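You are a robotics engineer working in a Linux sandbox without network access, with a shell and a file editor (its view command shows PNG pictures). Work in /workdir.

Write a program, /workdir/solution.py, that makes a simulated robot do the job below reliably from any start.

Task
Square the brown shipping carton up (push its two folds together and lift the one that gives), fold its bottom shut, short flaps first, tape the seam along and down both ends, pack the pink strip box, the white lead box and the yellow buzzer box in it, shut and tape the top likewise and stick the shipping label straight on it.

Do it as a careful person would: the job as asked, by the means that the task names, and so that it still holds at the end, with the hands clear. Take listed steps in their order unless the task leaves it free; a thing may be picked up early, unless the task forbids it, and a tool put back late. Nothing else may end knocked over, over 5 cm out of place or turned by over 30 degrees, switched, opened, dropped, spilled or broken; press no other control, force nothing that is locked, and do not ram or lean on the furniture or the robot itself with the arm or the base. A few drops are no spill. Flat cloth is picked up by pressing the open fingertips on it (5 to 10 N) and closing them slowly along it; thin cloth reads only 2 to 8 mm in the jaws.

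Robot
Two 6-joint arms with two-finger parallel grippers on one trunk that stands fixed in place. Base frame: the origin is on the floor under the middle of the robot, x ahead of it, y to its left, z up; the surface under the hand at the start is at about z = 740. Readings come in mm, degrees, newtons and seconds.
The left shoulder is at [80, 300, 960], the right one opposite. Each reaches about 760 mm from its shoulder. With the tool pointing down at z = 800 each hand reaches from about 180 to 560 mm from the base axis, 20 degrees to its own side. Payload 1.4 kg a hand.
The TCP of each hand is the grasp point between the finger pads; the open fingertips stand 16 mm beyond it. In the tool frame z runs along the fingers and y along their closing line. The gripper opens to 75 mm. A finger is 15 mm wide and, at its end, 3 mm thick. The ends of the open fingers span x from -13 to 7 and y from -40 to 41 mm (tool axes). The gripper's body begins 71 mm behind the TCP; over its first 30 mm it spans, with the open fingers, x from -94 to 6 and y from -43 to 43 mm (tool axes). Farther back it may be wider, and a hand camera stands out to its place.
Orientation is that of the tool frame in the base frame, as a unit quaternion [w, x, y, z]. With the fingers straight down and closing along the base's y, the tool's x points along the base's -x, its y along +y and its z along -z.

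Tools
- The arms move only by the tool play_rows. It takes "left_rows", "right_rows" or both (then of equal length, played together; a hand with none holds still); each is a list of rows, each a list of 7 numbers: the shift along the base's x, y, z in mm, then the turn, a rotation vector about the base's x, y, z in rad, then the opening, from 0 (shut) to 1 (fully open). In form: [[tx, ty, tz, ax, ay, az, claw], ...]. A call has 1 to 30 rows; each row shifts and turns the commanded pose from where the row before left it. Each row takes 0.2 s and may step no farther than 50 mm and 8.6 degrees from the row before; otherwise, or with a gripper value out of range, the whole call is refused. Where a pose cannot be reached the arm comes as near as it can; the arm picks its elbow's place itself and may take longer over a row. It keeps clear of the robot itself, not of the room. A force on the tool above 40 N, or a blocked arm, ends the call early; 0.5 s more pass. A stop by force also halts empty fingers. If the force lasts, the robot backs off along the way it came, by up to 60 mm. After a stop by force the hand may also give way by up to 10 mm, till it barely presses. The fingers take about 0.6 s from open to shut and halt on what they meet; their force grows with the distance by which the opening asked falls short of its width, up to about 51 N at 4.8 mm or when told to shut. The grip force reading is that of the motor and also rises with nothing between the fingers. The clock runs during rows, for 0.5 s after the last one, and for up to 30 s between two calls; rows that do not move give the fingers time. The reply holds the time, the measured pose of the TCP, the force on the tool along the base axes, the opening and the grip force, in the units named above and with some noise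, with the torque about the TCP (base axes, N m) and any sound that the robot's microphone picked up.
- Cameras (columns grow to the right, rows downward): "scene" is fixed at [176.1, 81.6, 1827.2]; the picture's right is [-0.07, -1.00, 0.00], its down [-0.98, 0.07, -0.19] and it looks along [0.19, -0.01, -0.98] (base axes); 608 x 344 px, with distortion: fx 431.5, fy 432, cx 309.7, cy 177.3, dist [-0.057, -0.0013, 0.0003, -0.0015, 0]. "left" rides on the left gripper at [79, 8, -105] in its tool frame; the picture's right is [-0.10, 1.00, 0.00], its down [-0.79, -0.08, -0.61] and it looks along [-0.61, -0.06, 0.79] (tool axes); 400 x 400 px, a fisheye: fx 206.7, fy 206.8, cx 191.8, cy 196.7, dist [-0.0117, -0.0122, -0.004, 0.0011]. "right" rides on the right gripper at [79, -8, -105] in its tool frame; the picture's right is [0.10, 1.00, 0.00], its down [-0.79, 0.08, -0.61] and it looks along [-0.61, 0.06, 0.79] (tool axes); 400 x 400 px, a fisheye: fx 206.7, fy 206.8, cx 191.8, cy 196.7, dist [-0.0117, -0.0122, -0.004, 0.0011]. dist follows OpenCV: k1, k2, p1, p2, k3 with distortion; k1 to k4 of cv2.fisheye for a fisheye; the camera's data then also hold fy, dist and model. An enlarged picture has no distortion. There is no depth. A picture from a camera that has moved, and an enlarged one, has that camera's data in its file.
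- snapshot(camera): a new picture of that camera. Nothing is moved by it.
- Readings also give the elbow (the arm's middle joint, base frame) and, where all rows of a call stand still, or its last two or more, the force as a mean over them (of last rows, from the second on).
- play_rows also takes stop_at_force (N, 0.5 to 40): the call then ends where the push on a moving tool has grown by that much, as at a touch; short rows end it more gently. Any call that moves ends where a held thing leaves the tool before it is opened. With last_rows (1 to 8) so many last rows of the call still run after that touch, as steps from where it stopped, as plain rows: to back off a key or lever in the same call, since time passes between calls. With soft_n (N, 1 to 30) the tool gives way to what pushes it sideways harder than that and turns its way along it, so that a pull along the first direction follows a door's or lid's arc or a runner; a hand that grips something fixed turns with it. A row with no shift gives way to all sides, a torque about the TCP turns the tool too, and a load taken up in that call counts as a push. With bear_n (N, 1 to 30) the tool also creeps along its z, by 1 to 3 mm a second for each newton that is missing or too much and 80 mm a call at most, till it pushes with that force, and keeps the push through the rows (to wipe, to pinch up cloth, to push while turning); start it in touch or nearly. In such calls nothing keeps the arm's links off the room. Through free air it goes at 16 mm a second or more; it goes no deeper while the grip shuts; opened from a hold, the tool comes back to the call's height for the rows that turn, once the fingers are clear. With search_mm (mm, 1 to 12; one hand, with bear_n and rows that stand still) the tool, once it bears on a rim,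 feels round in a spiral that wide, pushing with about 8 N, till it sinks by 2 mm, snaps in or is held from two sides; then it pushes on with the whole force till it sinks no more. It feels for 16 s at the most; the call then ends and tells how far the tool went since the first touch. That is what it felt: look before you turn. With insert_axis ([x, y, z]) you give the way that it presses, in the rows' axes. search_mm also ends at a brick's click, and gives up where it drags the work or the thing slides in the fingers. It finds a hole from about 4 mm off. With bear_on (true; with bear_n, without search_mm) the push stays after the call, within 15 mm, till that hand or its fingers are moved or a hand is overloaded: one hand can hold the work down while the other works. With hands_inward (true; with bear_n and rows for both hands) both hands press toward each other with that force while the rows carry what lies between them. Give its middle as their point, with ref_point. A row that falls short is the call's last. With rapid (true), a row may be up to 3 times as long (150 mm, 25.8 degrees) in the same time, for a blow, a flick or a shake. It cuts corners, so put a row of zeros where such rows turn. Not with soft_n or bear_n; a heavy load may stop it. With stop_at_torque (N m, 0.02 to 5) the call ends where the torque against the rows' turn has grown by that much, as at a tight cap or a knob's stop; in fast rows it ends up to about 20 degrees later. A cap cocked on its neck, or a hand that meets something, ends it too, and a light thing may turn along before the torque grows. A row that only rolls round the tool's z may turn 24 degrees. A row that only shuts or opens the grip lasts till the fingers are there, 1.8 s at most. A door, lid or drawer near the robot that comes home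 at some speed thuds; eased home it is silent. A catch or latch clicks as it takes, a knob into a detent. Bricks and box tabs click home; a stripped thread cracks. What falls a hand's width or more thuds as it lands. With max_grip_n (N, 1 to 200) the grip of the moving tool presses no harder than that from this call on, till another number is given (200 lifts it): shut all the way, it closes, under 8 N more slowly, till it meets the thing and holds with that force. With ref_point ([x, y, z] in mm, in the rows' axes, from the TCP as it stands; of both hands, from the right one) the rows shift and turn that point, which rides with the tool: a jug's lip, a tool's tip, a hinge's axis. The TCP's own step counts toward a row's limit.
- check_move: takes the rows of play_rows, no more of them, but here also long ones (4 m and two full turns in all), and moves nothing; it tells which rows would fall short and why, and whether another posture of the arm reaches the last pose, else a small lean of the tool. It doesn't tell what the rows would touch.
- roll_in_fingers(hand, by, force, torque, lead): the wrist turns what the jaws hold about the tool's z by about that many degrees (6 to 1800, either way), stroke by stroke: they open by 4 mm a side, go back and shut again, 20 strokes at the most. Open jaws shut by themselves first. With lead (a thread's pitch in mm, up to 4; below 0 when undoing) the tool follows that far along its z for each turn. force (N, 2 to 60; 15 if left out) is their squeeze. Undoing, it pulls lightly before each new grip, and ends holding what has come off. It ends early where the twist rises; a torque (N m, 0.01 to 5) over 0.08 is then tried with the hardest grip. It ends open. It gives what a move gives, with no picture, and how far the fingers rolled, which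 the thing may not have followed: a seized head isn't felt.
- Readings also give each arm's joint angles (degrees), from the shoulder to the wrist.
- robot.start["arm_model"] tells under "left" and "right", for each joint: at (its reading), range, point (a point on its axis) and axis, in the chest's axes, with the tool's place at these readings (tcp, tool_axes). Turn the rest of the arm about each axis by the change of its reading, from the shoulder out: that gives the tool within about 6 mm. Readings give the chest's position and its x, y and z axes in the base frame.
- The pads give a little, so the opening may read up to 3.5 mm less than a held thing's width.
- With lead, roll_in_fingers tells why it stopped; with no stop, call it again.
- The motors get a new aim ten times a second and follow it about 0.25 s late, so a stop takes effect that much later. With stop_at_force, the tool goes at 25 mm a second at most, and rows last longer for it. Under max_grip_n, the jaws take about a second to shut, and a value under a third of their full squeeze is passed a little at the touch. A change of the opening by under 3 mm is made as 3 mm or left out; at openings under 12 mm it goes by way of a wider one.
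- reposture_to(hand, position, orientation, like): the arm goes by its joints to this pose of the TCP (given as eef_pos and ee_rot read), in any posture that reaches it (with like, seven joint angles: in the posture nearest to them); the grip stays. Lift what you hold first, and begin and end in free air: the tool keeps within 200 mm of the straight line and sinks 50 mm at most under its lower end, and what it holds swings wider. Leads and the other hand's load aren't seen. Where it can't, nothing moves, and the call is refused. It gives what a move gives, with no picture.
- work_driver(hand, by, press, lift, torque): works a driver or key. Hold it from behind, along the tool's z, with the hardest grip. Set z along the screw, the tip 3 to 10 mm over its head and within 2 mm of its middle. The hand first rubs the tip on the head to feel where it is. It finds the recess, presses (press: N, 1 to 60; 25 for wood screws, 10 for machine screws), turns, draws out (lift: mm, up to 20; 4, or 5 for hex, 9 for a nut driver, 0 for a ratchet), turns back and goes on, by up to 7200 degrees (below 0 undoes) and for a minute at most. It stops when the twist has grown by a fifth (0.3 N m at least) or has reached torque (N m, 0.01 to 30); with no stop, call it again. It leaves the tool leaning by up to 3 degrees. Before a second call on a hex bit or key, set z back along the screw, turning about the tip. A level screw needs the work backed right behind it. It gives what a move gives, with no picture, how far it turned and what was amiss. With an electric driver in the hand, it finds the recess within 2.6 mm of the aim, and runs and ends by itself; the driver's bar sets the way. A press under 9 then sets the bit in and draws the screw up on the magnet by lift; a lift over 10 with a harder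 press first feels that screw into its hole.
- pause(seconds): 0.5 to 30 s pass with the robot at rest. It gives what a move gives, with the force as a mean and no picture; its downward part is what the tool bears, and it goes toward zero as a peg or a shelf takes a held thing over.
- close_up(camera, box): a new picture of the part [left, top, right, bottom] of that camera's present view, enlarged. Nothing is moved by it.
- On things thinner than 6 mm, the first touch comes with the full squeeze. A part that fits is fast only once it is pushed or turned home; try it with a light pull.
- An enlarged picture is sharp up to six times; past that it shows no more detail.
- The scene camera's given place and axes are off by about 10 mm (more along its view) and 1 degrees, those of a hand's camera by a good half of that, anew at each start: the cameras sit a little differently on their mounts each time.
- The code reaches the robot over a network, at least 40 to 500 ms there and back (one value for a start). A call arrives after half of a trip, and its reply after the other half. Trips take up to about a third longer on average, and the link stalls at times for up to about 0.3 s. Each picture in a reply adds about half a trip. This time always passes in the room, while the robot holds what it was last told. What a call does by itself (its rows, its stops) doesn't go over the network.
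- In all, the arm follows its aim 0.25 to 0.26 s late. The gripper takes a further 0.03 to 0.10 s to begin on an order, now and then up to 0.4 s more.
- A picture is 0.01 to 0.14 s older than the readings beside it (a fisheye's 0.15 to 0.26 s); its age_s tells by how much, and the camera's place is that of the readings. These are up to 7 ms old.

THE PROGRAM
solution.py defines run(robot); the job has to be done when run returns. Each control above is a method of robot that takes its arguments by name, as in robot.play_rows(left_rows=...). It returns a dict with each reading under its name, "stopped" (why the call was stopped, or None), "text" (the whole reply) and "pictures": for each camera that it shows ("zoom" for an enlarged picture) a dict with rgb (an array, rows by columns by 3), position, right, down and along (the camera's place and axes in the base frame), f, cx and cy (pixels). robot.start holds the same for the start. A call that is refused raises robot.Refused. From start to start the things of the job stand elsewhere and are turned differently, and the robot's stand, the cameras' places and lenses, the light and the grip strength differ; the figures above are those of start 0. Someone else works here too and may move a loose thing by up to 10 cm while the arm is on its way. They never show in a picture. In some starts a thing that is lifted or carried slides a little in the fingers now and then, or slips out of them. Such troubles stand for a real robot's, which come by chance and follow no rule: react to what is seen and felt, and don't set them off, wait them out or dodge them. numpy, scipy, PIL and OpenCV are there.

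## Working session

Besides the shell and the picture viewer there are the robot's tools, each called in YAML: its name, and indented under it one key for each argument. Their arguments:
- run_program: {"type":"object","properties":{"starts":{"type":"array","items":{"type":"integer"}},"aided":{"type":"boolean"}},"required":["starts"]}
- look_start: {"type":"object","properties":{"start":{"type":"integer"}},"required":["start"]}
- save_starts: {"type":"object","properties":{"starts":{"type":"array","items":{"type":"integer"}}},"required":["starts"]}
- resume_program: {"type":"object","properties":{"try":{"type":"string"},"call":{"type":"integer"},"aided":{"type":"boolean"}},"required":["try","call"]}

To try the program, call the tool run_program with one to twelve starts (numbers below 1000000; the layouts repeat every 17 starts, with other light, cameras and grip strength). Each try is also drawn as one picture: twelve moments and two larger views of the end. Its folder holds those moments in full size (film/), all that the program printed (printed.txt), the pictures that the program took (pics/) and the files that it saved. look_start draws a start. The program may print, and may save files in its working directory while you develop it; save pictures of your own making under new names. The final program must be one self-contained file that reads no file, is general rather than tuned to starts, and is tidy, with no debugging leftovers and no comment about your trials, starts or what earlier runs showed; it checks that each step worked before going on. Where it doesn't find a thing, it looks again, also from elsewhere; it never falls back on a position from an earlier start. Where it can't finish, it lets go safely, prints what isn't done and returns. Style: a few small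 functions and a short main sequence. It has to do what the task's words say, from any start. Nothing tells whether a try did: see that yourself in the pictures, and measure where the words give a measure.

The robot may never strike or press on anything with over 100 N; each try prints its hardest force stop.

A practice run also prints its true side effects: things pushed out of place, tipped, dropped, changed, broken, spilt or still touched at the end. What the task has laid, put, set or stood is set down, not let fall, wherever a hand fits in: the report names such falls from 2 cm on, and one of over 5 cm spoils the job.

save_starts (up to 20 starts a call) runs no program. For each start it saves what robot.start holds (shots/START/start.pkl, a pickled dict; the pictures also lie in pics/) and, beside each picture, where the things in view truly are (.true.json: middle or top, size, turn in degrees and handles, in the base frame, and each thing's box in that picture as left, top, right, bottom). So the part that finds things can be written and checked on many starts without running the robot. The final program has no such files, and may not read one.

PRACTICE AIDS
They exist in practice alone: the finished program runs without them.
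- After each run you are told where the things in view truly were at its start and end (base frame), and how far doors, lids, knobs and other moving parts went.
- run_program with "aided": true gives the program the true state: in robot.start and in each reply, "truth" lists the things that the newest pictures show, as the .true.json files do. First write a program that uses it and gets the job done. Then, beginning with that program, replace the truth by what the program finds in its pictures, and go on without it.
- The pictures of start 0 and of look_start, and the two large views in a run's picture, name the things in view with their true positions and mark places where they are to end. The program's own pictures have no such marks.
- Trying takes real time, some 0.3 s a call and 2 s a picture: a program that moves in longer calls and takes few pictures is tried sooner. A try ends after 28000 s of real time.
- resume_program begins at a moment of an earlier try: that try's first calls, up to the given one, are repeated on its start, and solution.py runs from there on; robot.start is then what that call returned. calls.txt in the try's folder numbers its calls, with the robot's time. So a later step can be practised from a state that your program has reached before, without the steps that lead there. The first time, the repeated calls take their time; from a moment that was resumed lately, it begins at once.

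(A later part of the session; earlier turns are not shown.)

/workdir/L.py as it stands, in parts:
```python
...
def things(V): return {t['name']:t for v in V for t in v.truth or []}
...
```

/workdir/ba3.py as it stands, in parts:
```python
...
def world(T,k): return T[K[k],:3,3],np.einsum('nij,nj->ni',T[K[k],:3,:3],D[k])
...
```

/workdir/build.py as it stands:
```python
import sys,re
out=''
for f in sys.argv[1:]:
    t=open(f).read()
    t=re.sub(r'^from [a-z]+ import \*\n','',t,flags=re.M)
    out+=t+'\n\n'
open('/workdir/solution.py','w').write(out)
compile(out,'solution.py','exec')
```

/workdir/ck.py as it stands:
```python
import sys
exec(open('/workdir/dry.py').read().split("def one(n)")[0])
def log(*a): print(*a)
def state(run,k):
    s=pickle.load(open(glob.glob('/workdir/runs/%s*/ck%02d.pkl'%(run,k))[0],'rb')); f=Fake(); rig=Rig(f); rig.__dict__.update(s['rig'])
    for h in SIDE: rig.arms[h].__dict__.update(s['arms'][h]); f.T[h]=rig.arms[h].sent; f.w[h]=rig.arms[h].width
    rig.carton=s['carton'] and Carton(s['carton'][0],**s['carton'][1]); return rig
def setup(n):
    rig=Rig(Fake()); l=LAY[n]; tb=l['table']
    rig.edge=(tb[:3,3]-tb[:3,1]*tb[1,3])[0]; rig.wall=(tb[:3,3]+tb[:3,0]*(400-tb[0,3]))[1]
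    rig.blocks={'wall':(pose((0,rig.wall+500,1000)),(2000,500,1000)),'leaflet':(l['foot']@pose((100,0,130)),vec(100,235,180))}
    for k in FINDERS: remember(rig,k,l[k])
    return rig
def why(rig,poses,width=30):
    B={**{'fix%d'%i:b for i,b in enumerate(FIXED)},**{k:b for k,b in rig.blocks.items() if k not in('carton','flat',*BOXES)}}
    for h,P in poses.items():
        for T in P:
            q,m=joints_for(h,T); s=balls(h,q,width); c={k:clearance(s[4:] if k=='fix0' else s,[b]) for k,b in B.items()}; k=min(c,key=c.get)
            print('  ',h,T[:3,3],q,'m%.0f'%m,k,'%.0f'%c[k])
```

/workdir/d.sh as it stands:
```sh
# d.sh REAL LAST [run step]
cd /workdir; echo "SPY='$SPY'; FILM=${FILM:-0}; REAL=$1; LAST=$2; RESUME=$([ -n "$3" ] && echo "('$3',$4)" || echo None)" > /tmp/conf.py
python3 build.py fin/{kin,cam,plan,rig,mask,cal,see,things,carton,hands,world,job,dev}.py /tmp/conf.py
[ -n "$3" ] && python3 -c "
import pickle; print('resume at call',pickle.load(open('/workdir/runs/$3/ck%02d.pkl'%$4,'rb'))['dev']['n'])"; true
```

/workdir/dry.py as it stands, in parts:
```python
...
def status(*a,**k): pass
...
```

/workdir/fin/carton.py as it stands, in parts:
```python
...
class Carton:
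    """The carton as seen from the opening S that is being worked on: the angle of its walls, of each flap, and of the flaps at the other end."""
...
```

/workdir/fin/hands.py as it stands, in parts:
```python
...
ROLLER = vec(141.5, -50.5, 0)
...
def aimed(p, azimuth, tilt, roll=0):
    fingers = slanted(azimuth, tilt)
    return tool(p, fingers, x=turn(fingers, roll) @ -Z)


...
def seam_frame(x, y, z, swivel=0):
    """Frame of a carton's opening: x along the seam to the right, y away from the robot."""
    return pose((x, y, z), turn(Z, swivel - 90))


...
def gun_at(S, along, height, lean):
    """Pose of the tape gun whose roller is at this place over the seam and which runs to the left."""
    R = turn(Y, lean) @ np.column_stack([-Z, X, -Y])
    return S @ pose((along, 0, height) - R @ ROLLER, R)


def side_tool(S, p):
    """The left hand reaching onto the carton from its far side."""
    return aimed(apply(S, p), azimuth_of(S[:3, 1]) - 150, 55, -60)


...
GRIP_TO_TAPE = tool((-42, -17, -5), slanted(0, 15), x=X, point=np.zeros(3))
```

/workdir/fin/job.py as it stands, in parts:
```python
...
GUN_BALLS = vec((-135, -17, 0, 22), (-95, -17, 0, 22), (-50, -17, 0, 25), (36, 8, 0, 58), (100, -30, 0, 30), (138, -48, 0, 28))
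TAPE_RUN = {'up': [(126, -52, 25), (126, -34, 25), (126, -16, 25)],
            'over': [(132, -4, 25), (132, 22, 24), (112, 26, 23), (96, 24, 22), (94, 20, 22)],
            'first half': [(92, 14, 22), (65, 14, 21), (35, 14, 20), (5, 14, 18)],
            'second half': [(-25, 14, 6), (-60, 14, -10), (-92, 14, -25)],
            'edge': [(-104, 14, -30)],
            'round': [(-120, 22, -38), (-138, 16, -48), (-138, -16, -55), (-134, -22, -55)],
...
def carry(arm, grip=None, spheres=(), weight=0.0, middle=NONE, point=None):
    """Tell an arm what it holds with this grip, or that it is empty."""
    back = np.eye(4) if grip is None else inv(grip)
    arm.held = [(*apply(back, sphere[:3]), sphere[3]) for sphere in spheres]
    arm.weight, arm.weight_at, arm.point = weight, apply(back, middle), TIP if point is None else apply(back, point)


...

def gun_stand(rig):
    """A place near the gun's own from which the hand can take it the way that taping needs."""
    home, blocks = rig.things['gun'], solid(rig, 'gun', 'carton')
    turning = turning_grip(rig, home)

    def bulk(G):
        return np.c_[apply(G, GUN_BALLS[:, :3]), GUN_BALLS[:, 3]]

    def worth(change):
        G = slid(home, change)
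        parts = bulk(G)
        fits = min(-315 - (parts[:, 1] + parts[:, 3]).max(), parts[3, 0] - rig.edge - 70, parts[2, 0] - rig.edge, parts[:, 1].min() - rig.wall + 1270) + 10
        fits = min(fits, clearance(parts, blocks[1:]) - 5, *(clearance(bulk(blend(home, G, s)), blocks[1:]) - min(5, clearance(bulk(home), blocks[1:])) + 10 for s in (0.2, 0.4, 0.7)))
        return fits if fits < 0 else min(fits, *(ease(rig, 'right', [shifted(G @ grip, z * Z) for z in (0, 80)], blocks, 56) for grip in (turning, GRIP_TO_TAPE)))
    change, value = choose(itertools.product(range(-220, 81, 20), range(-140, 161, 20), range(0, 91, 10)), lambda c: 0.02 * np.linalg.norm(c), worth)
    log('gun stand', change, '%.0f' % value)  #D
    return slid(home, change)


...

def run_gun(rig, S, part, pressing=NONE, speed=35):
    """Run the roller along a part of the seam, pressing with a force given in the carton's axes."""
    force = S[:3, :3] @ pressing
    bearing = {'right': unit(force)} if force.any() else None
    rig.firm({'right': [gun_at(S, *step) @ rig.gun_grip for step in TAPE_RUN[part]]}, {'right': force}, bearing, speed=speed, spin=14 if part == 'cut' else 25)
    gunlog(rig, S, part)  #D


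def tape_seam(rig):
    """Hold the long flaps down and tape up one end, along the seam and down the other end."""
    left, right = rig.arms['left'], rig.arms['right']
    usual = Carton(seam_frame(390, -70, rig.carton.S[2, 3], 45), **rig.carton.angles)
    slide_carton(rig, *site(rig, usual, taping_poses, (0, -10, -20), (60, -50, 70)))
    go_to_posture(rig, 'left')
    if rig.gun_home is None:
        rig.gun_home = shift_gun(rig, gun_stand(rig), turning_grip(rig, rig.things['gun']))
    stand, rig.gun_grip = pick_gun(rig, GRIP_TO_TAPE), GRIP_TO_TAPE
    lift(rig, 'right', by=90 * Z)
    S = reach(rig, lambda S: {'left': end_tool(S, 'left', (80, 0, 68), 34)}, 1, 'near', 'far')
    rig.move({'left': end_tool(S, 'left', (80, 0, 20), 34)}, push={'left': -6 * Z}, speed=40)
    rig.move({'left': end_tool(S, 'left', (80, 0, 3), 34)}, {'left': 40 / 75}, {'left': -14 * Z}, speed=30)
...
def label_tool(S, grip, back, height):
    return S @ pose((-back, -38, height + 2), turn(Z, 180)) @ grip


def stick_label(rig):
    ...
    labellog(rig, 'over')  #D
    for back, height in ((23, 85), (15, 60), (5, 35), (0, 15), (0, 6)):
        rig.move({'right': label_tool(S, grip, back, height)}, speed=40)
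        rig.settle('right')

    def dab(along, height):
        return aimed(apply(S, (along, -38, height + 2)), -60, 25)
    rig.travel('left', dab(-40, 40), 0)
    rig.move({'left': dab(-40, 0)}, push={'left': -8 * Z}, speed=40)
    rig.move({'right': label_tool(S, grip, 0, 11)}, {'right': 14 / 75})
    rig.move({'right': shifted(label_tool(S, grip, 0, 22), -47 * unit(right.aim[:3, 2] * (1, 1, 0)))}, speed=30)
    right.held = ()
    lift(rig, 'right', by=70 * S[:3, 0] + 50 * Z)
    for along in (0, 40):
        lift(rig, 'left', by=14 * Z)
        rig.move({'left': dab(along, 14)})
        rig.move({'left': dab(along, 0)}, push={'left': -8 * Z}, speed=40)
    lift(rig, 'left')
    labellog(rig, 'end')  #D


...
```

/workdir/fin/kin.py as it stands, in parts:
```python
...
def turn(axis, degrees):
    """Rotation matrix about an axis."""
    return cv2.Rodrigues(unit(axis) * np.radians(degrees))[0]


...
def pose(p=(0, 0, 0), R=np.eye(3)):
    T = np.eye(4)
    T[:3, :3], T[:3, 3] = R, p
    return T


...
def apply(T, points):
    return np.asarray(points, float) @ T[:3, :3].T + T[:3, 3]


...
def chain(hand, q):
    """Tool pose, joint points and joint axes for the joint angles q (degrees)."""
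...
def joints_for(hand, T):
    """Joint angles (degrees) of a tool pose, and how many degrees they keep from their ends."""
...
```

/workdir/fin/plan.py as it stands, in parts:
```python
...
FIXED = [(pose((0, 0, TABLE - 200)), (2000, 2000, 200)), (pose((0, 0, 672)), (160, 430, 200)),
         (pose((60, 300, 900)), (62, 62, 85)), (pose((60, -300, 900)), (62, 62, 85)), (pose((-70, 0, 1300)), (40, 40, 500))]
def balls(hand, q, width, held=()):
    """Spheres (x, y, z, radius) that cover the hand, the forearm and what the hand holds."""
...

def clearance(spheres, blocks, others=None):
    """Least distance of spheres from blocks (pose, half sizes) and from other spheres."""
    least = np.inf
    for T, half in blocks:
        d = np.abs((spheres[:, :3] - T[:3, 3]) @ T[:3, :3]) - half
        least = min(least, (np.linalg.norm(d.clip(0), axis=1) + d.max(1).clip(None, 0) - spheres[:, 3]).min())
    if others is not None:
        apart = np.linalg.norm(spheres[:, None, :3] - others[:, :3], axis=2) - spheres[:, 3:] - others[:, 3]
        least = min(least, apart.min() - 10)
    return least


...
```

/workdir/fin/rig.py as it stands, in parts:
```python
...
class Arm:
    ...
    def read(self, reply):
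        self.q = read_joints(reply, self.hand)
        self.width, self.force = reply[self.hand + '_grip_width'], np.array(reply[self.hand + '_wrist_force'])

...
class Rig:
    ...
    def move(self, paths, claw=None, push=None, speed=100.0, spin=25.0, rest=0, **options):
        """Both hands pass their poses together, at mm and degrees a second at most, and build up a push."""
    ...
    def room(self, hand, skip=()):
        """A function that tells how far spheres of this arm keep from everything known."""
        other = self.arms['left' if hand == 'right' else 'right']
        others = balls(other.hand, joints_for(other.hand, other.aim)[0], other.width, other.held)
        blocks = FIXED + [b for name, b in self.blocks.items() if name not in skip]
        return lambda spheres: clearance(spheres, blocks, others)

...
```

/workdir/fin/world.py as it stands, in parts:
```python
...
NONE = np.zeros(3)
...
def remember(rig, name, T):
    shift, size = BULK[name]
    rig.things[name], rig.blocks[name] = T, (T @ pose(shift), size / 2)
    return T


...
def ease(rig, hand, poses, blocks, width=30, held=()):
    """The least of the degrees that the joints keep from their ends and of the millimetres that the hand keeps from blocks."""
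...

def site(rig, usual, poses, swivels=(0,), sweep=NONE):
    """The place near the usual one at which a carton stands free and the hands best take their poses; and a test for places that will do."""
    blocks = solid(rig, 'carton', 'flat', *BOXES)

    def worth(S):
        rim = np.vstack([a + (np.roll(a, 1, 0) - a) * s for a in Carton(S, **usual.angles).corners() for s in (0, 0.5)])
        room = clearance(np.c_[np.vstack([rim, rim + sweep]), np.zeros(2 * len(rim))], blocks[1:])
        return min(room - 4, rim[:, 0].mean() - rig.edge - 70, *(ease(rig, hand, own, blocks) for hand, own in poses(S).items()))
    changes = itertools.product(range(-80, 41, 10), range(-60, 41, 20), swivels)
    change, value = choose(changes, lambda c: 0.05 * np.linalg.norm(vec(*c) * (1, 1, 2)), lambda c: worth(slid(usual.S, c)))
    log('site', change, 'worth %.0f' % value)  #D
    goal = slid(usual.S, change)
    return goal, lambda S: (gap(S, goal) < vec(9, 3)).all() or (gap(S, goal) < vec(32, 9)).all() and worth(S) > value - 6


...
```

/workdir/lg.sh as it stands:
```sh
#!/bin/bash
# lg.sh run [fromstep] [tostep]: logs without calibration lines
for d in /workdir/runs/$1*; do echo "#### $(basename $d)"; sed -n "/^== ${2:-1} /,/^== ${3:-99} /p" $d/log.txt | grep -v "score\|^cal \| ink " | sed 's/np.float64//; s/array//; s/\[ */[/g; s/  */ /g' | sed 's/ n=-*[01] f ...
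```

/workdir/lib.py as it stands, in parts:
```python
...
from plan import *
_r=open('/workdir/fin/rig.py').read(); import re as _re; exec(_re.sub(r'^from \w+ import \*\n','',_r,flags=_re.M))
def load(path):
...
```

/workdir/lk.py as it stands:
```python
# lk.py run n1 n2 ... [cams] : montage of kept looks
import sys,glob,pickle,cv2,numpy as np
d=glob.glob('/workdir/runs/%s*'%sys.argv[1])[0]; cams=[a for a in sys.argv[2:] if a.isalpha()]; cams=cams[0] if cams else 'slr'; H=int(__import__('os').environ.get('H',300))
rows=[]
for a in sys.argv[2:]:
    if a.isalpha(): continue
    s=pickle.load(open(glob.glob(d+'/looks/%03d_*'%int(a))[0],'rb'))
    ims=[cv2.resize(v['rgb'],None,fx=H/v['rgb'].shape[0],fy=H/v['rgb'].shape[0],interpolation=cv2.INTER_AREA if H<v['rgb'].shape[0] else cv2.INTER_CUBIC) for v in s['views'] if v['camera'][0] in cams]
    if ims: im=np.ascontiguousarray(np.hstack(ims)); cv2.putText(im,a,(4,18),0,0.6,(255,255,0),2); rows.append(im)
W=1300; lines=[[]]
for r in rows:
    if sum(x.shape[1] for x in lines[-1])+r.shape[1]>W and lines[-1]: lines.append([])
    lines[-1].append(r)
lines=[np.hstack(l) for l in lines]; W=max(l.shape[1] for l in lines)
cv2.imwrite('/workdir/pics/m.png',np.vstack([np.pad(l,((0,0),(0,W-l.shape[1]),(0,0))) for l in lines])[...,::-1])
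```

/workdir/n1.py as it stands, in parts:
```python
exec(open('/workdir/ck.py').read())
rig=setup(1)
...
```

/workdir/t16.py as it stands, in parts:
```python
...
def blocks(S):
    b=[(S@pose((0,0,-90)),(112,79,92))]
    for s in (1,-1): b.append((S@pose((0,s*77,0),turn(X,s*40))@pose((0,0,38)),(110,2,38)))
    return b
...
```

```bash
cd /workdir && W=200 ./lg.sh 113 9 | sed 's/legs.*90.\]//'
```

```text
#### 113_start1
== 9 pack call 563 t660
 #42 t669 white [403. 389.] 71 err [2. -0.2] -0.3 ['s', 'l']
 grip t677 l at [413. 420.7 777.4] err [-0.5 -0.5 0.1] 0.2deg F [-2.8 -2. 1.3] w 54.3
 #43 t687 sl [370.1 62.5 842.8] yaw -0.1 tip 0 w=93 n=1 f=-4 l=-1 r=0  | guess off [0. 0.] 0
 down 130 t690 l at [374.1 80. 915.7] err [-2. -0.7 -2.6] 0.7deg F [-5.1 4.1 -3.3] w 54.0
 down 85 t693 l at [391. 80.6 875.1] err [-0.2 -0. 1.2] 0.7deg F [-2.9 2.1 -0.9] w 54.0
 down 48 t696 l at [402.8 80.2 836.7] err [-0.7 -0.5 -1.7] 0.4deg F [-3.6 3.2 -0.2] w 54.0
 down 22 t698 l at [402.3 80.5 811. ] err [-1.2 -0.2 -1.4] 0.3deg F [-0.8 -0.9 -2.2] w 54.0
 down -2 t700 l at [400.3 82.8 790. ] err [-3.2 2.1 1.6] 0.2deg F [-0.9 0.3 1.9] w 54.0
 #44 t706 sl [371.2 62.5 842.8] yaw 0.3 tip 0 w=93 n=1 f=-5 l=-1 r=0  | guess off [-1.1 0. ] -0
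 boxes pink [-426. -15. -85.] 0 tilt 0 white [-55. 35. -77.] 88 tilt 0 yello [-336. 145. -86.] 1 tilt 0
 #46 t712 yellow [517. 399.] -1 err [2.8 -0.3] -1.1 ['s', 'l']
 grip t720 l at [483. 398.5 772.2] err [-0.7 -1. 0.9] 0.2deg F [0.1 0.2 -0.2] w 53.2
 #47 t728 sl [371.2 62.6 842.8] yaw 0.3 tip 0 w=93 n=1 f=-5 l=-1 r=0  | guess off [-0.1 -0. ] -0
 down 130 t732 l at [377.7 36.5 910. ] err [0.3 1.1 -2.3] 0.5deg F [-4.5 2.1 -2.1] w 53.2
 down 85 t734 l at [392.4 31.8 867.8] err [-0.1 -3.7 -0.1] 1.1deg F [-0.7 -0.2 -2.9] w 53.2
 down 48 t737 l at [404.5 32.8 830.7] err [-0.3 -2.7 -1.7] 0.7deg F [-3.3 2.9 -0.7] w 53.2
 down 22 t740 l at [405.8 32.5 806.1] err [1. -3. -0.3] 0.5deg F [-2.3 2.3 -0.1] w 53.2
 down -2 t742 l at [403.2 34.6 786.2] err [-1.6 -0.9 3.7] 0.9deg F [-0.5 0.3 1.9] w 53.2
 #48 t747 sl [370.8 63.6 842.8] yaw 0.2 tip 0 w=93 n=1 f=-5 l=-1 r=0  | guess off [0.4 -1. ] 0
 boxes pink [-425. -15. -85.] 0 tilt 0 white [-54. 35. -77.] 88 tilt 0 yello [62. 40. -79.] -87 tilt 0
 #50 t754 pink [357. 488.] -0 err [2.3 -0.7] -0.1 ['s', 'l']
 grip t762 l at [352.2 488.8 774.9] err [-0.9 0.8 0. ] 0.6deg F [-2.7 -2.2 0.5] w 51.0
 #51 t771 sl [370.8 63.5 842.8] yaw 0.2 tip 0 w=93 n=1 f=-5 l=-1 r=0  | guess off [0. 0.] 0
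 down 130 t774 l at [363.9 65.4 914.6] err [-0.8 -1.7 -1.3] 0.7deg F [-3.8 2.7 -2.2] w 51.0
 down 85 t777 l at [355. 65.5 874.2] err [4. -1.6 2.8] 0.9deg F [0.4 -0.8 -2.7] w 51.0
 down 48 t780 l at [340.6 67. 836.4] err [0.8 0. 0.9] 0.2deg F [-3.4 1. -0.7] w 51.0
 down 22 t783 l at [340.1 66.7 808.4] err [0.3 -0.3 -1.1] 0.2deg F [-4.1 2.2 -0.1] w 51.0
 down -2 t785 l at [338.2 70.4 788.1] err [-1.6 3.4 2.6] 0.4deg F [-0.2 -1. 1.7] w 51.0
 #52 t790 sl [364.3 64.9 842.8] yaw 0.5 tip 0 w=93 n=-2 f=-5 l=-2 r=0  | guess off [6.5 -1.3] -0
 boxes pink [-0. -36. -78.] -89 tilt 0 white [-56. 38. -77.] 93 tilt 0 yello [63. 40. -79.] -87 tilt 0
== 10 fold_top_short_flaps call 684 t790
 #54 t798 slr [364.3 64.8 842.8] yaw 0.6 tip 0 w=93 n=-2 f=-5 l=-2 r=0  | guess off [0. 0.1] -0
 short t810 l at [356.8 137.2 824.3] err [-6.7 -3.9 -1.6] 1.8deg F [1.3 -2.4 4.2] w 0.0
 short t810 r at [362. -5.6 821.2] err [-2.9 -0.9 -4.7] 0.6deg F [0.3 1.7 4.4] w 0.0
 #55 t814 slr [348.3 64.5 842.8] yaw 0.5 tip 0 w=93 n=-2 f=-5 l=63 r=64  | guess off [16. 3.7] 0
 #56 t819 slr [348.3 64.5 842.8] yaw 0.5 tip 0 w=93 n=-2 f=-5 l=63 r=64  | guess off [-0. 0.] 0
 far flap t825 l at [425.7 169.3 897.6] err [-3.3 0.1 -2.1] 0.4deg F [-0.1 1.2 2.8] w 2.5
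== 11 fold_long_flaps call 714 t825
site (0, -20, -5) worth 10
 #57 t832 slr [404.3 -75.3 843.2] yaw -4.6 tip 0 w=93 n=-1 f=-5 l=63 r=64  | guess off [0.7 0.3] -0
 #58 t841 slr [404.2 -75.7 843.3] yaw -4.5 tip 0 w=93 n=-1 f=-5 l=63 r=64  | guess off [0.1 0.5] -0
 #59 t865 slr [404.2 -74.2 843.2] yaw -3.4 tip 0 w=93 n=-1 f=68 l=89 r=87  | guess off [0.1 -1.3] -1
 near 13 6 [-21.3 8.3 56.4]
 near 17 4 [-21.9 12.3 55.5]
 near 20 5 [-21.8 14.5 54.3]
 near 21 6 [-22. 16.4 54.7]
 near 22 8 [-22.1 16.6 53.8]
 near 31 9 [-21.6 25.8 51.6]
 near 44 9 [-21.4 37.6 44.2]
 near 56 7 [-21.9 47.8 35.1]
 #60 t879 slr [404.2 -74.2 843.1] yaw -3.4 tip 0 w=93 n=58 f=69 l=89 r=89  | guess off [0.1 -0. ] 0
 #61 t887 slr [404. -74.2 842.9] yaw -3.3 tip 0 w=93 n=90 f=89 l=90 r=90  | guess off [0.3 -0. ] -0
 #62 t890 slr [404. -75.4 843.1] yaw -3.3 tip 0 w=93 n=48 f=47 l=89 r=89  | guess off [0.1 1.3] -0
== 12 tape_seam call 776 t890
site (0, 40, 0) worth 10
 #63 t905 slr [404. -75.4 843.1] yaw -3.3 tip 0 w=93 n=48 f=47 l=89 r=89  | guess off [-0.1 0. ] 0
 slid t915 l at [365.9 95. 829. ] err [2.6 -4.2 3.5] 1.5deg F [-3.1 4. -0.2] w 55.7
 slid t915 r at [411.3 -156.6 825.7] err [-1.7 2.6 0.2] 1.1deg F [-1.6 -2.8 -2.7] w 56.3
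 #64 t918 slr [391.3 -30.2 843.1] yaw 43.3 tip 0 w=93 n=48 f=47 l=89 r=89  | guess off [-1.3 0.2] 2
 #65 t931 gun [545. -474.] 38 err [4.4 -2.7] -1.2 ['s', 'r']
 gun t941 r at [526. -518.3 785.9] err [3.5 -4.5 -8.1] 0.4deg F [-0.6 -0.4 -5.1] w 21.8
 #66 t949 sl [391.3 -30.2 843.1] yaw 43.3 tip 0 w=93 n=48 f=47 l=89 r=89  | guess off [-0.1 -0.2] -0
 #67 t961 sl [391.9 -30.3 842.9] yaw 43.1 tip 0 w=93 n=90 f=90 l=90 r=90  | guess off [-0.7 0. ] 0
 ready roller [160.1 0.6 -25.9] F [-0.9 -1.1 -2.6] w 21.8 grip off [-1.5 -2.5 1.8]
 up roller [126.8 -1.7 -21.3] F [4.5 -0.6 -7.5] w 21.8 
 over roller [95. -4.2 14.5] F [5.1 4.3 -3.6] w 21.8 
 first half roller [12. 1.4 13.8] F [3.4 3.8 1.3] w 21.8 grip off [-0.4 -2.9 0.5]
 second half roller [-87.8 -3.2 12.6] F [2.7 -3.5 -0.2] w 21.8 
 edge roller [-98.9 -4.8 12.1] F [2.5 -2.5 0.7] w 21.8 
 round roller [-145.5 4.1 1.4] F [7.4 -11.7 8.8] w 21.8 
 down roller [-126.2 -1.9 -73.1] F [-5.2 -0.7 -3.2] w 22.1 grip off [0.4 0.4 -6.3]
 HEARD heard: snap
 cut roller [-131. 4.5 -47.9] F [-6.7 2. -3.4] w 21.8 
 away roller [-152. -0.9 -68.4] F [4.2 -4.2 -3.4] w 21.8 
 #71 t1041 s [392.2 -30.3 842.8] yaw 42.8 tip 0 w=92 n=90 f=90 l=90 r=90  | guess off [-0.2 -0. ] 0
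== 13 put_gun_back call 886 t1041
 #72 t1050 gun [555. -482.] 38 err [-0.2 -1.9] 0.9 ['s', 'r']
 gun t1061 r at [523.9 -532. 785.2] err [3.6 -1. -7.8] 0.1deg F [0.4 -0.9 -6. ] w 21.8
== 14 stick_label call 912 t1071
label grip (0, 30) 10
site (0, 0, 0) worth 10
 #73 t1082 slr [392.3 -30.3 842.8] yaw 42.9 tip 0 w=92 n=90 f=90 l=90 r=90  | guess off [-0.1 0. ] -0
 slid t1092 l at [452.6 134.5 826.3] err [-12.7 1.6 0.7] 3.0deg F [4.7 6.3 2.6] w 56.3
 slid t1092 r at [358.6 -106.8 831.8] err [29.5 -15.6 6.2] 8.1deg F [1.2 -11.3 7. ] w 56.3
 #74 t1094 slr [407.9 12.3 842.8] yaw 5.6 tip 0 w=92 n=90 f=90 l=90 r=90  | guess off [-7.9 7.7] -6
 #75 t1107 label [532. -284.] 5 err [-2.2 2.3] 0.0 ['s', 'r']
 label up (([311., 49., 62.]), 'yaw', (-0.9987492823422173), 'tilt', 43) w 0.3
 #77 t1125 slr [407.9 12.3 842.8] yaw 5.6 tip 0 w=92 n=90 f=90 l=90 r=90  | guess off [0. 0.] 0
 label over (([-17., -38., 81.]), 'yaw', (89.00125071765778), 'tilt', 45) w 0.3
STOP stopped in row 2 (left hand): the force on the tool passed its limit at 40 N (the readings are from after the stop); the commanded pose is now the measured one
 label end (([-6., -36., 2.]), 'yaw', (90.00125071765778), 'tilt', 0) w 14.3
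== 15 withdraw call 994 t1161
DONE t1166
call 996
```

```bash
cd /workdir && python3 - <<'E'
import cv2,glob,numpy as np
im=cv2.imread('runs/113_start1/film.png'); print(im.shape); cv2.imwrite('pics/a.png',im[600:])
E
H=330 python3 lk.py 113 68 70 71 78 79 sr; ls runs/113_start1/looks | tail -14
```

```text
(1000, 1280, 3)
066_carton.pkl
067_carton.pkl
068_gun_held.pkl
069_gun_held.pkl
070_gun_held.pkl
071_carton.pkl
072_gun.pkl
073_carton.pkl
074_carton.pkl
075_label.pkl
076_label_up.pkl
077_carton.pkl
078_label_over.pkl
079_label_end.pkl
```

View /workdir/pics/m.png

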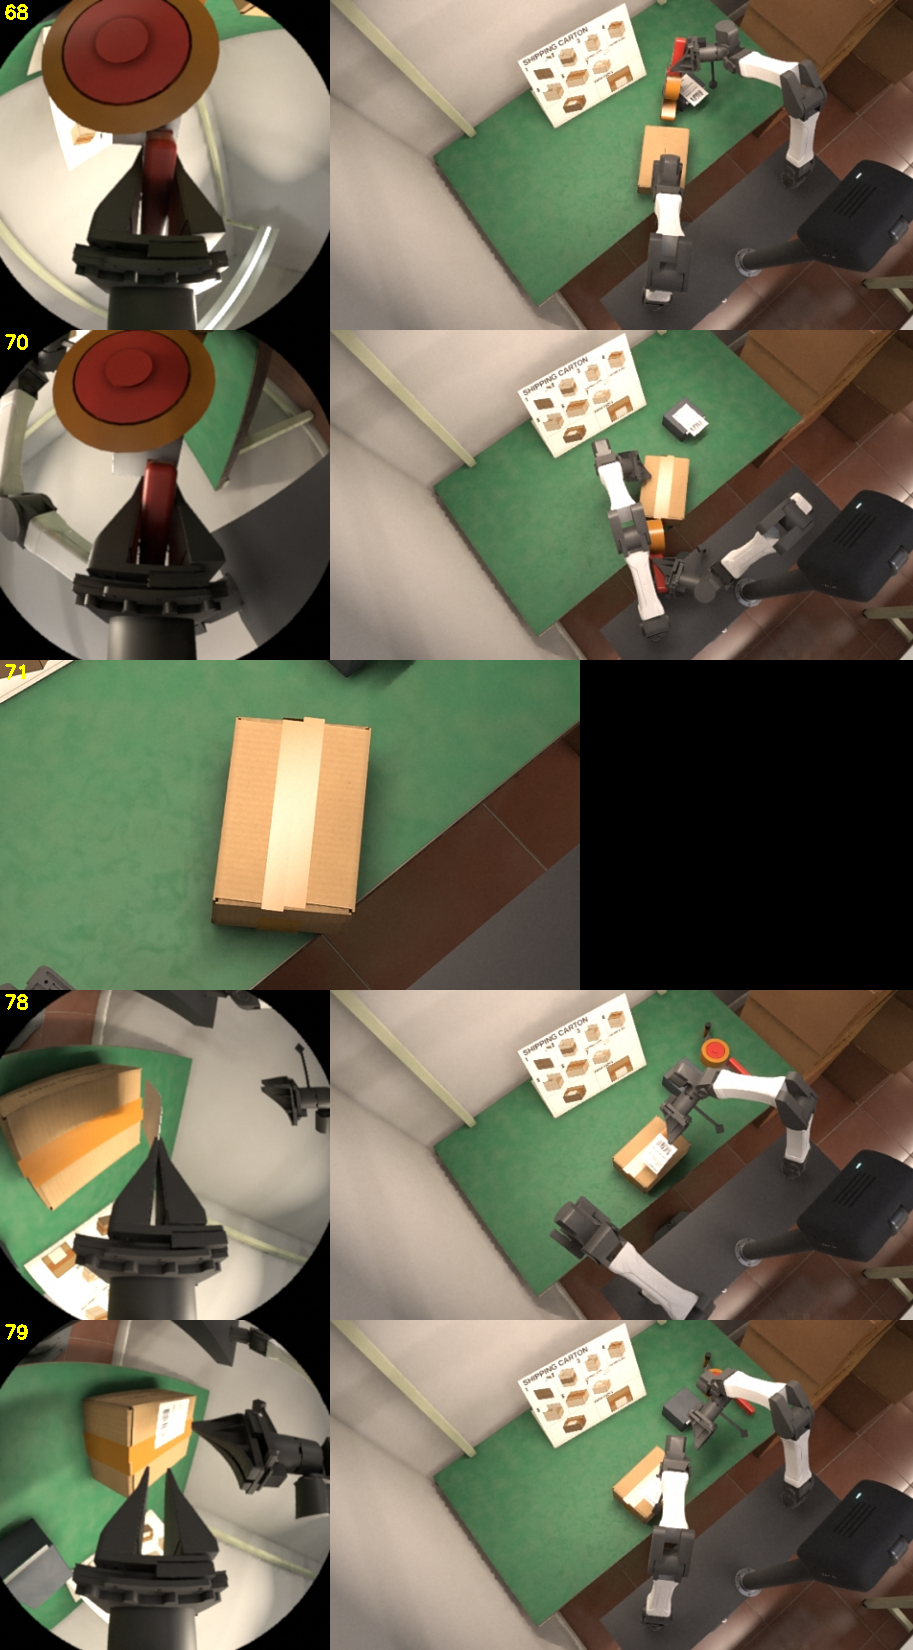

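```bash
cd /workdir && cat > n2.py <<'E'
exec(open('/workdir/ck.py').read())
rig=state('113',13); S=rig.carton.S
R=rig.arms['right']; carry(R,GRIP_TO_TAPE,GUN_BALLS,4.7,(20,-5,0),ROLLER)
def rep(S):
  Lb=balls('left',joints_for('left',side_tool(S,(40,50,0)))[0],0)
  T,pts,_=chain('left',joints_for('left',side_tool(S,(40,50,0)))[0]); up=np.array([np.r_[pts[1]+s*(pts[2]-pts[1]),42] for s in (0,.25,.5,.75,1)])
  for part in ('edge','round','down','cut','away'):
    for st in TAPE_RUN[part]:
        P=gun_at(S,*st)@GRIP_TO_TAPE; q,m=joints_for('right',P); s=balls('right',q,22,R.held); n=len(R.held)
        own,gun,arm=s[:-6-n],s[-6-n:-6],s[-6:]
        print(part,st,P[:3,3],q,'m%.0f'%m,*['%s[%s]'%(k,' '.join('%.0f'%clearance(x,[b]) for b in FIXED)+' L%.0f U%.0f'%(clearance(x,[],Lb)+10,clearance(x,[],up)+10)) for k,x in(('hand',own),('gun',gun),('arm',arm))])
rep(S)
E
python3 n2.py | cut -c1-230
```

```text
edge (-104, 14, -30) [ 282.   95. 1033.] [ 76.   3. 124. -19. -39. -20.] m49 hand[232 112 164 224 165 L53 U56] gun[93 132 188 289 268 L29 U27] arm[327 195 206 168 114 L150 U143]
round (-120, 22, -38) [ 255.  125. 1030.] [ 82.   9. 118. -20. -47. -26.] m41 hand[234 106 122 240 137 L42 U38] gun[101 119 145 298 250 L22 U16] arm[318 186 169 178 85 L149 U129]
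round (-138, 16, -48) [ 225.  158. 1007.] [ 88.  20. 112. -25. -55. -34.] m33 hand[218 86 61 263 118 L48 U19] gun[95 93 82 311 240 L46 U-4] arm[284 152 116 179 58 L161 U105]
round (-138, -16, -55) [213. 170. 960.] [ 91.  30. 112. -36. -59. -41.] m29 hand[176 44 18 272 115 L86 U8] gun[63 62 26 317 240 L76 U-27] arm[229 97 80 175 47 L180 U86]
round (-134, -22, -55) [216. 167. 954.] [ 90.  31. 114. -38. -59. -42.] m29 hand[170 38 21 270 115 L90 U11] gun[57 62 26 315 240 L81 U-25] arm[223 91 82 174 49 L180 U87]
down (-126, -22, -55) [221. 162. 954.] [ 89.  30. 115. -39. -58. -42.] m30 hand[170 38 27 265 116 L89 U16] gun[57 67 32 312 240 L80 U-24] arm[223 91 88 172 53 L178 U90]
down (-126, -40, -55) [221. 162. 936.] [ 89.  32. 116. -42. -58. -42.] m30 hand[152 20 27 265 116 L103 U20] gun[39 59 28 312 240 L84 U-15] arm[205 73 86 171 53 L184 U89]
down (-126, -56, -55) [221. 162. 920.] [ 89.  35. 117. -45. -58. -42.] m30 hand[136 4 27 265 116 L115 U27] gun[23 49 28 312 240 L81 U-3] arm[189 57 86 169 53 L190 U91]
cut (-132, -58, -28) [268. 111. 963.] [ 78.  13. 129. -35. -41. -17.] m46 hand[161 42 117 234 153 L75 U52] gun[21 90 139 295 261 L29 U19] arm[258 126 166 150 102 L151 U131]
away (-160, -72, -25) [255. 125. 951.] [ 80.  16. 128. -35. -42. -13.] m46 hand[148 24 101 245 144 L76 U48] gun[7 73 122 302 256 L34 U11] arm[249 117 153 153 93 L153 U124]
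```

```bash
cd /workdir && python3 - <<'E'
p='/workdir/fin/plan.py'; s=open(p).read()
s=s.replace('''def clearance(''','''def whole_arm(hand, T, width, held=()):
    """Spheres that also cover the upper arm, for the other arm to keep clear of."""
    q = joints_for(hand, T)[0]
    points = chain(hand, q)[1]
    return np.vstack([balls(hand, q, width, held)] + [np.r_[points[1] + s * (points[2] - points[1]), 40] for s in (0, 0.25, 0.5, 0.75)])


def clearance(''')
open(p,'w').write(s)
p='/workdir/fin/rig.py'; s=open(p).read()
s=s.replace("others = balls(other.hand, joints_for(other.hand, other.aim)[0], other.width, other.held)","others = whole_arm(other.hand, other.aim, other.width, other.held)")
open(p,'w').write(s)
p='/workdir/fin/world.py'; s=open(p).read()
s=s.replace("def site(rig, usual, poses, swivels=(0,), sweep=NONE):","def site(rig, usual, poses, swivels=(0,), further=lambda S, blocks: np.inf):")
s=s.replace('''        room = clearance(np.c_[np.vstack([rim, rim + sweep]), np.zeros(2 * len(rim))], blocks[1:])
        return min(room - 4, rim[:, 0].mean() - rig.edge - 70, *(ease(rig, hand, own, blocks) for hand, own in poses(S).items()))''','''        room = min(clearance(np.c_[rim, np.zeros(len(rim))], blocks[1:]) - 4, rim[:, 0].mean() - rig.edge - 70, further(S, blocks))
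        return room if room < -15 else min(room, *(ease(rig, hand, own, blocks) for hand, own in poses(S).items()))''')
s=s.replace("itertools.product(range(-80, 41, 10), range(-60, 41, 20), swivels)","itertools.product(range(-80, 61, 10), range(-80, 61, 20), swivels)")
open(p,'w').write(s)
p='/workdir/fin/job.py'; s=open(p).read()
s=s.replace('''def run_gun(''','''def gun_room(S, blocks):
    """How far the running gun keeps from the room, the robot and the arm that holds the carton."""
    start, end = ([gun_bulk(gun_at(S, *step)) for step in steps] for steps in ([(150, -52, 25)], TAPE_RUN['round'][1:3] + TAPE_RUN['down'][2:]))
    return min(clearance(np.vstack(start), blocks[1:]), clearance(np.vstack(end), blocks[1:], whole_arm('left', side_tool(S, (40, 50, 0)), 0)) + 12)


def run_gun(''')
s=s.replace("taping_poses, (0, -10, -20), (60, -50, 70)))","taping_poses, (0, -8, 8, -16, 16, -24), gun_room))")
s=s.replace('''def gun_stand(rig):''','''def gun_bulk(G):
    return np.c_[apply(G, GUN_BALLS[:, :3]), GUN_BALLS[:, 3]]


def gun_stand(rig):''').replace('''    def bulk(G):
        return np.c_[apply(G, GUN_BALLS[:, :3]), GUN_BALLS[:, 3]]

''','').replace("parts = bulk(G)","parts = gun_bulk(G)").replace("clearance(bulk(","clearance(gun_bulk(")
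s=s.replace("seam_frame(390, -70, rig.carton.S[2, 3], 45)","seam_frame(390, -80, rig.carton.S[2, 3], 45)")
open(p,'w').write(s)
E
cat > n3.py <<'E'
exec(open('/workdir/ck.py').read())
import time
for n in range(17):
    rig=setup(n); out='%2d edge %.0f label %s'%(n,rig.edge,rig.things['label'][:2,3].round())
    G=gun_stand(rig); remember(rig,'gun',G); del rig.blocks['gun']
    for z,o in ((918,0),(843,90)):
        t=time.time(); L=[]; log=lambda *a:L.append(a)
        site(rig,Carton(seam_frame(390,-80,z,45),near=47,far=47,left=89,right=89,other=o),taping_poses,(0,-8,8,-16,16,-24),gun_room); out+='  %s %s %.1fs'%(L[-1][1],L[-1][2],time.time()-t)
    print(out)
E
python3 n3.py | grep edge
```

```text
 0 edge 209 label [ 613. -229.]  (-10, 0, 0) worth 10 0.0s  (-40, -40, -8) worth 10 0.7s
 1 edge 279 label [ 536. -283.]  (-10, 0, 0) worth 10 0.0s  (0, 40, 16) worth 10 0.4s
 2 edge 311 label [ 652. -299.]  (10, 0, 8) worth 10 0.0s  (10, 40, 16) worth 10 0.5s
 3 edge 315 label [ 712. -279.]  (10, 0, 8) worth 10 0.0s  (10, 0, 0) worth 10 0.0s
 4 edge 229 label [ 500. -328.]  (-10, 0, 0) worth 10 0.0s  (0, 0, 8) worth 10 0.0s
 5 edge 225 label [ 565. -440.]  (-10, 0, 0) worth 10 0.0s  (0, 0, 0) worth 10 0.0s
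 6 edge 277 label [ 605. -350.]  (-10, 0, 0) worth 10 0.0s  (0, 0, 8) worth 10 0.0s
 7 edge 169 label [ 524. -335.]  (-10, 0, 0) worth 10 0.0s  (0, 20, 8) worth 10 0.1s
 8 edge 269 label [ 688. -386.]  (-10, 0, 0) worth 10 0.0s  (0, 0, 0) worth 10 0.0s
 9 edge 135 label [ 544. -361.]  (-60, -20, -8) worth 10 0.6s  (-50, 20, 0) worth 8 1.2s
10 edge 272 label [ 695. -282.]  (-10, 0, 0) worth 10 0.0s  (0, 0, 0) worth 10 0.0s
11 edge 173 label [ 505. -350.]  (-10, 0, 0) worth 10 0.0s  (0, 0, 8) worth 10 0.0s
12 edge 224 label [ 605. -335.]  (-10, 0, 0) worth 10 0.0s  (-20, 0, 8) worth 10 0.1s
13 edge 129 label [ 543. -408.]  (-10, 0, 0) worth 10 0.0s  (-10, 0, 0) worth 10 0.0s
14 edge 178 label [ 594. -382.]  (-10, 0, 0) worth 10 0.0s  (-10, 0, 0) worth 10 0.0s
15 edge 133 label [ 460. -293.]  (-10, 0, 0) worth 10 0.0s  (0, 20, 8) worth 10 0.1s
16 edge 132 label [ 455. -450.]  (-10, 0, 0) worth 10 0.0s  (-10, 0, 0) worth 10 0.0s
```

```bash
cd /workdir && ls runs/104_start0/pics | head -12; ls pics | head -50 | tr '\n' ' '; cat src/e41.py | cut -c1-260
```

```text
000_left.json
000_left.png
000_right.json
000_right.png
000_scene.json
000_scene.png
003_scene.json
003_scene.png
004_zoom.json
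004_zoom.png
005_zoom.json
005_zoom.png
a.png all_a.png all_b.png lay.png layouts.png m.png def label_tool(F,pitch,az,flip,deep=14):
    d=turn(Z,az)@vec(np.cos(np.radians(pitch)),0,-np.sin(np.radians(pitch)))
    return F@tool((-57+deep,0,0),d,y=flip*Z)
def lab(rig,tag):
    T=truth(rig,'right',False); T.update(truth(rig,'scene',False)); t=T.get('shipping label'); log(tag,t and {k:v for k,v in t.items() if k not in('name','box')},heard(rig),[k for k in T if 'label' in k]); return t
def lay(S,u,w,z,pitch):
    a=np.radians(pitch); return S@tool((u,w,z),(-np.cos(a),0,-np.sin(a)),y=Z)
def run(robot):
    rig,ex=begin(robot,'095_start0/ck_clear'); L,R=rig.arms['left'],rig.arms['right']; rig.blocks['gun']=(ex['G'],(160,70,32))
    note0=note; globals()['note']=lambda rig,K,th,T:(note0(rig,K,th,T),rig.blocks.update(carton=(K,(114,79,54))))
    K,th,T=ctruth(rig); S=mouth(K,845)
    rig.travel('left',natural('left',(420,330,900)))
    t=lab(rig,'label'); F=pose(t['centre'],turn(Z,t['yaw']+90))
    rig.travel('right',label_tool(F,30,0,1,-30),40/75); rig.settle('right')
    rig.move({'right':label_tool(F,30,0,1,14)},speed=40); rig.settle('right'); status(rig,'at',['right']); shot(rig,'at','right')
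    rig.grip({'right':0})
    rig.move({'right':[shifted(R.aim,-25*F[:3,0]+20*Z),shifted(R.aim,-40*F[:3,0]+120*Z)]},speed=50); status(rig,'up',['right']); lab(rig,'up')
    R.held=[(-3,0,40,42),(-3,0,90,42)]
    rig.travel('right',lay(S,20,-38,115,30)); rig.settle('right'); lab(rig,'over'); shot(rig,'over',at=(400,0,860),size=150); save(rig,'over',S=S,G=ex['G'])
    for u,z in ((20,85),(28,60),(38,35),(43,15),(43,6)):
        rig.move({'right':lay(S,u,-38,z,32)},speed=40); rig.settle('right'); t=lab(rig,'z%d'%z); log(apply(inv(S),t['centre']))
        if z in (60,15): shot(rig,'z%d'%z,'right')
    shot(rig,'down',at=(400,0,860),size=150)
    p=lambda u,z:aimed(apply(S,(u,-38,z)),-60,25)
    rig.travel('left',p(-40,40),0); rig.move({'left':p(-40,0)},push={'left':-8*Z},speed=40); t=lab(rig,'pressed'); save(rig,'pressed',S=S,G=ex['G'])
    rig.move({'right':lay(S,43,-38,11,32)},{'right':14/75}); lab(rig,'opened'); shot(rig,'opened','right')
    rig.move({'right':lay(S,90,-38,22,32)},speed=30); t=lab(rig,'out'); log(apply(inv(S),t['centre'])); shot(rig,'out','right'); R.held=()
    rig.move({'right':lay(S,160,-38,60,32)})
    rig.move({'left':[p(0,0),p(45,0)]},speed=50); t=lab(rig,'wiped'); log(apply(inv(S),t['centre']))
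    rig.move({'left':[p(45,40),p(-150,60)]},push={'left':0*Z}); t=lab(rig,'end'); log(apply(inv(S),t['centre'])); ctruth(rig); shot(rig,'end',at=(400,0,860),size=150)
```

```bash
cd /workdir && python3 - <<'E'
import cv2,numpy as np
a=[cv2.imread('runs/104_start0/pics/%03d_zoom.png'%k) for k in (4,5)]
im=np.hstack([cv2.rotate(x,cv2.ROTATE_90_CLOCKWISE) if 0 else x for x in a]); print(im.shape); cv2.imwrite('pics/a.png',im)
E
```

```text
(346, 1216, 3)
```

View /workdir/pics/a.png

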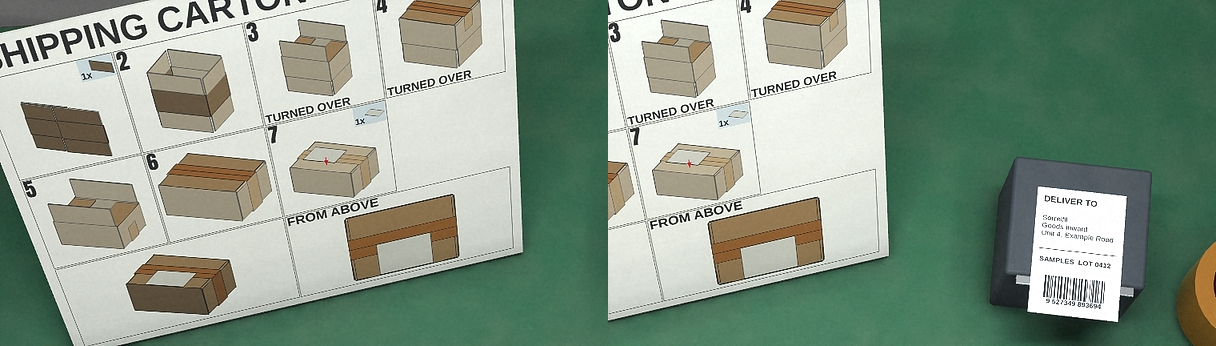

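```bash
cd /workdir && python3 - <<'E'
p='/workdir/fin/job.py'; s=open(p).read()
s=s.replace("return S @ pose((-back, -38, height + 2), turn(Z, 180)) @ grip","return S @ pose((-back, -33, height + 2), turn(Z, 180)) @ grip")
s=s.replace("return aimed(apply(S, (along, -38, height + 2)), -60, 25)","return aimed(apply(S, (along, -33, height + 5)), -68, 48)")
s=s.replace("push={'left': -8 * Z}, speed=40)\n    rig.move({'right': label_tool(S, grip, 0, 11)}","push={'left': -7 * Z}, speed=30)\n    rig.move({'right': label_tool(S, grip, 0, 11)}")
s=s.replace("rig.move({'left': dab(along, 0)}, push={'left': -8 * Z}, speed=40)","rig.move({'left': dab(along, 0)}, push={'left': -7 * Z}, speed=30)\n        status(rig, 'dab', ['left'])  #D")
open(p,'w').write(s)
E
timeout 280 python3 dry.py 0 3 8 9 2>&1 | grep -i "unreach\|tight\|fail\|done\|error" | cut -c1-150 | head -30; FILM=0 bash d.sh 0 15
```

```text
UNREACHABLE left [472. 241. 912.] (array([ 11.,  46.,  73.,  88., -66., 119.]), np.float64(-0.5995643490599321))
```

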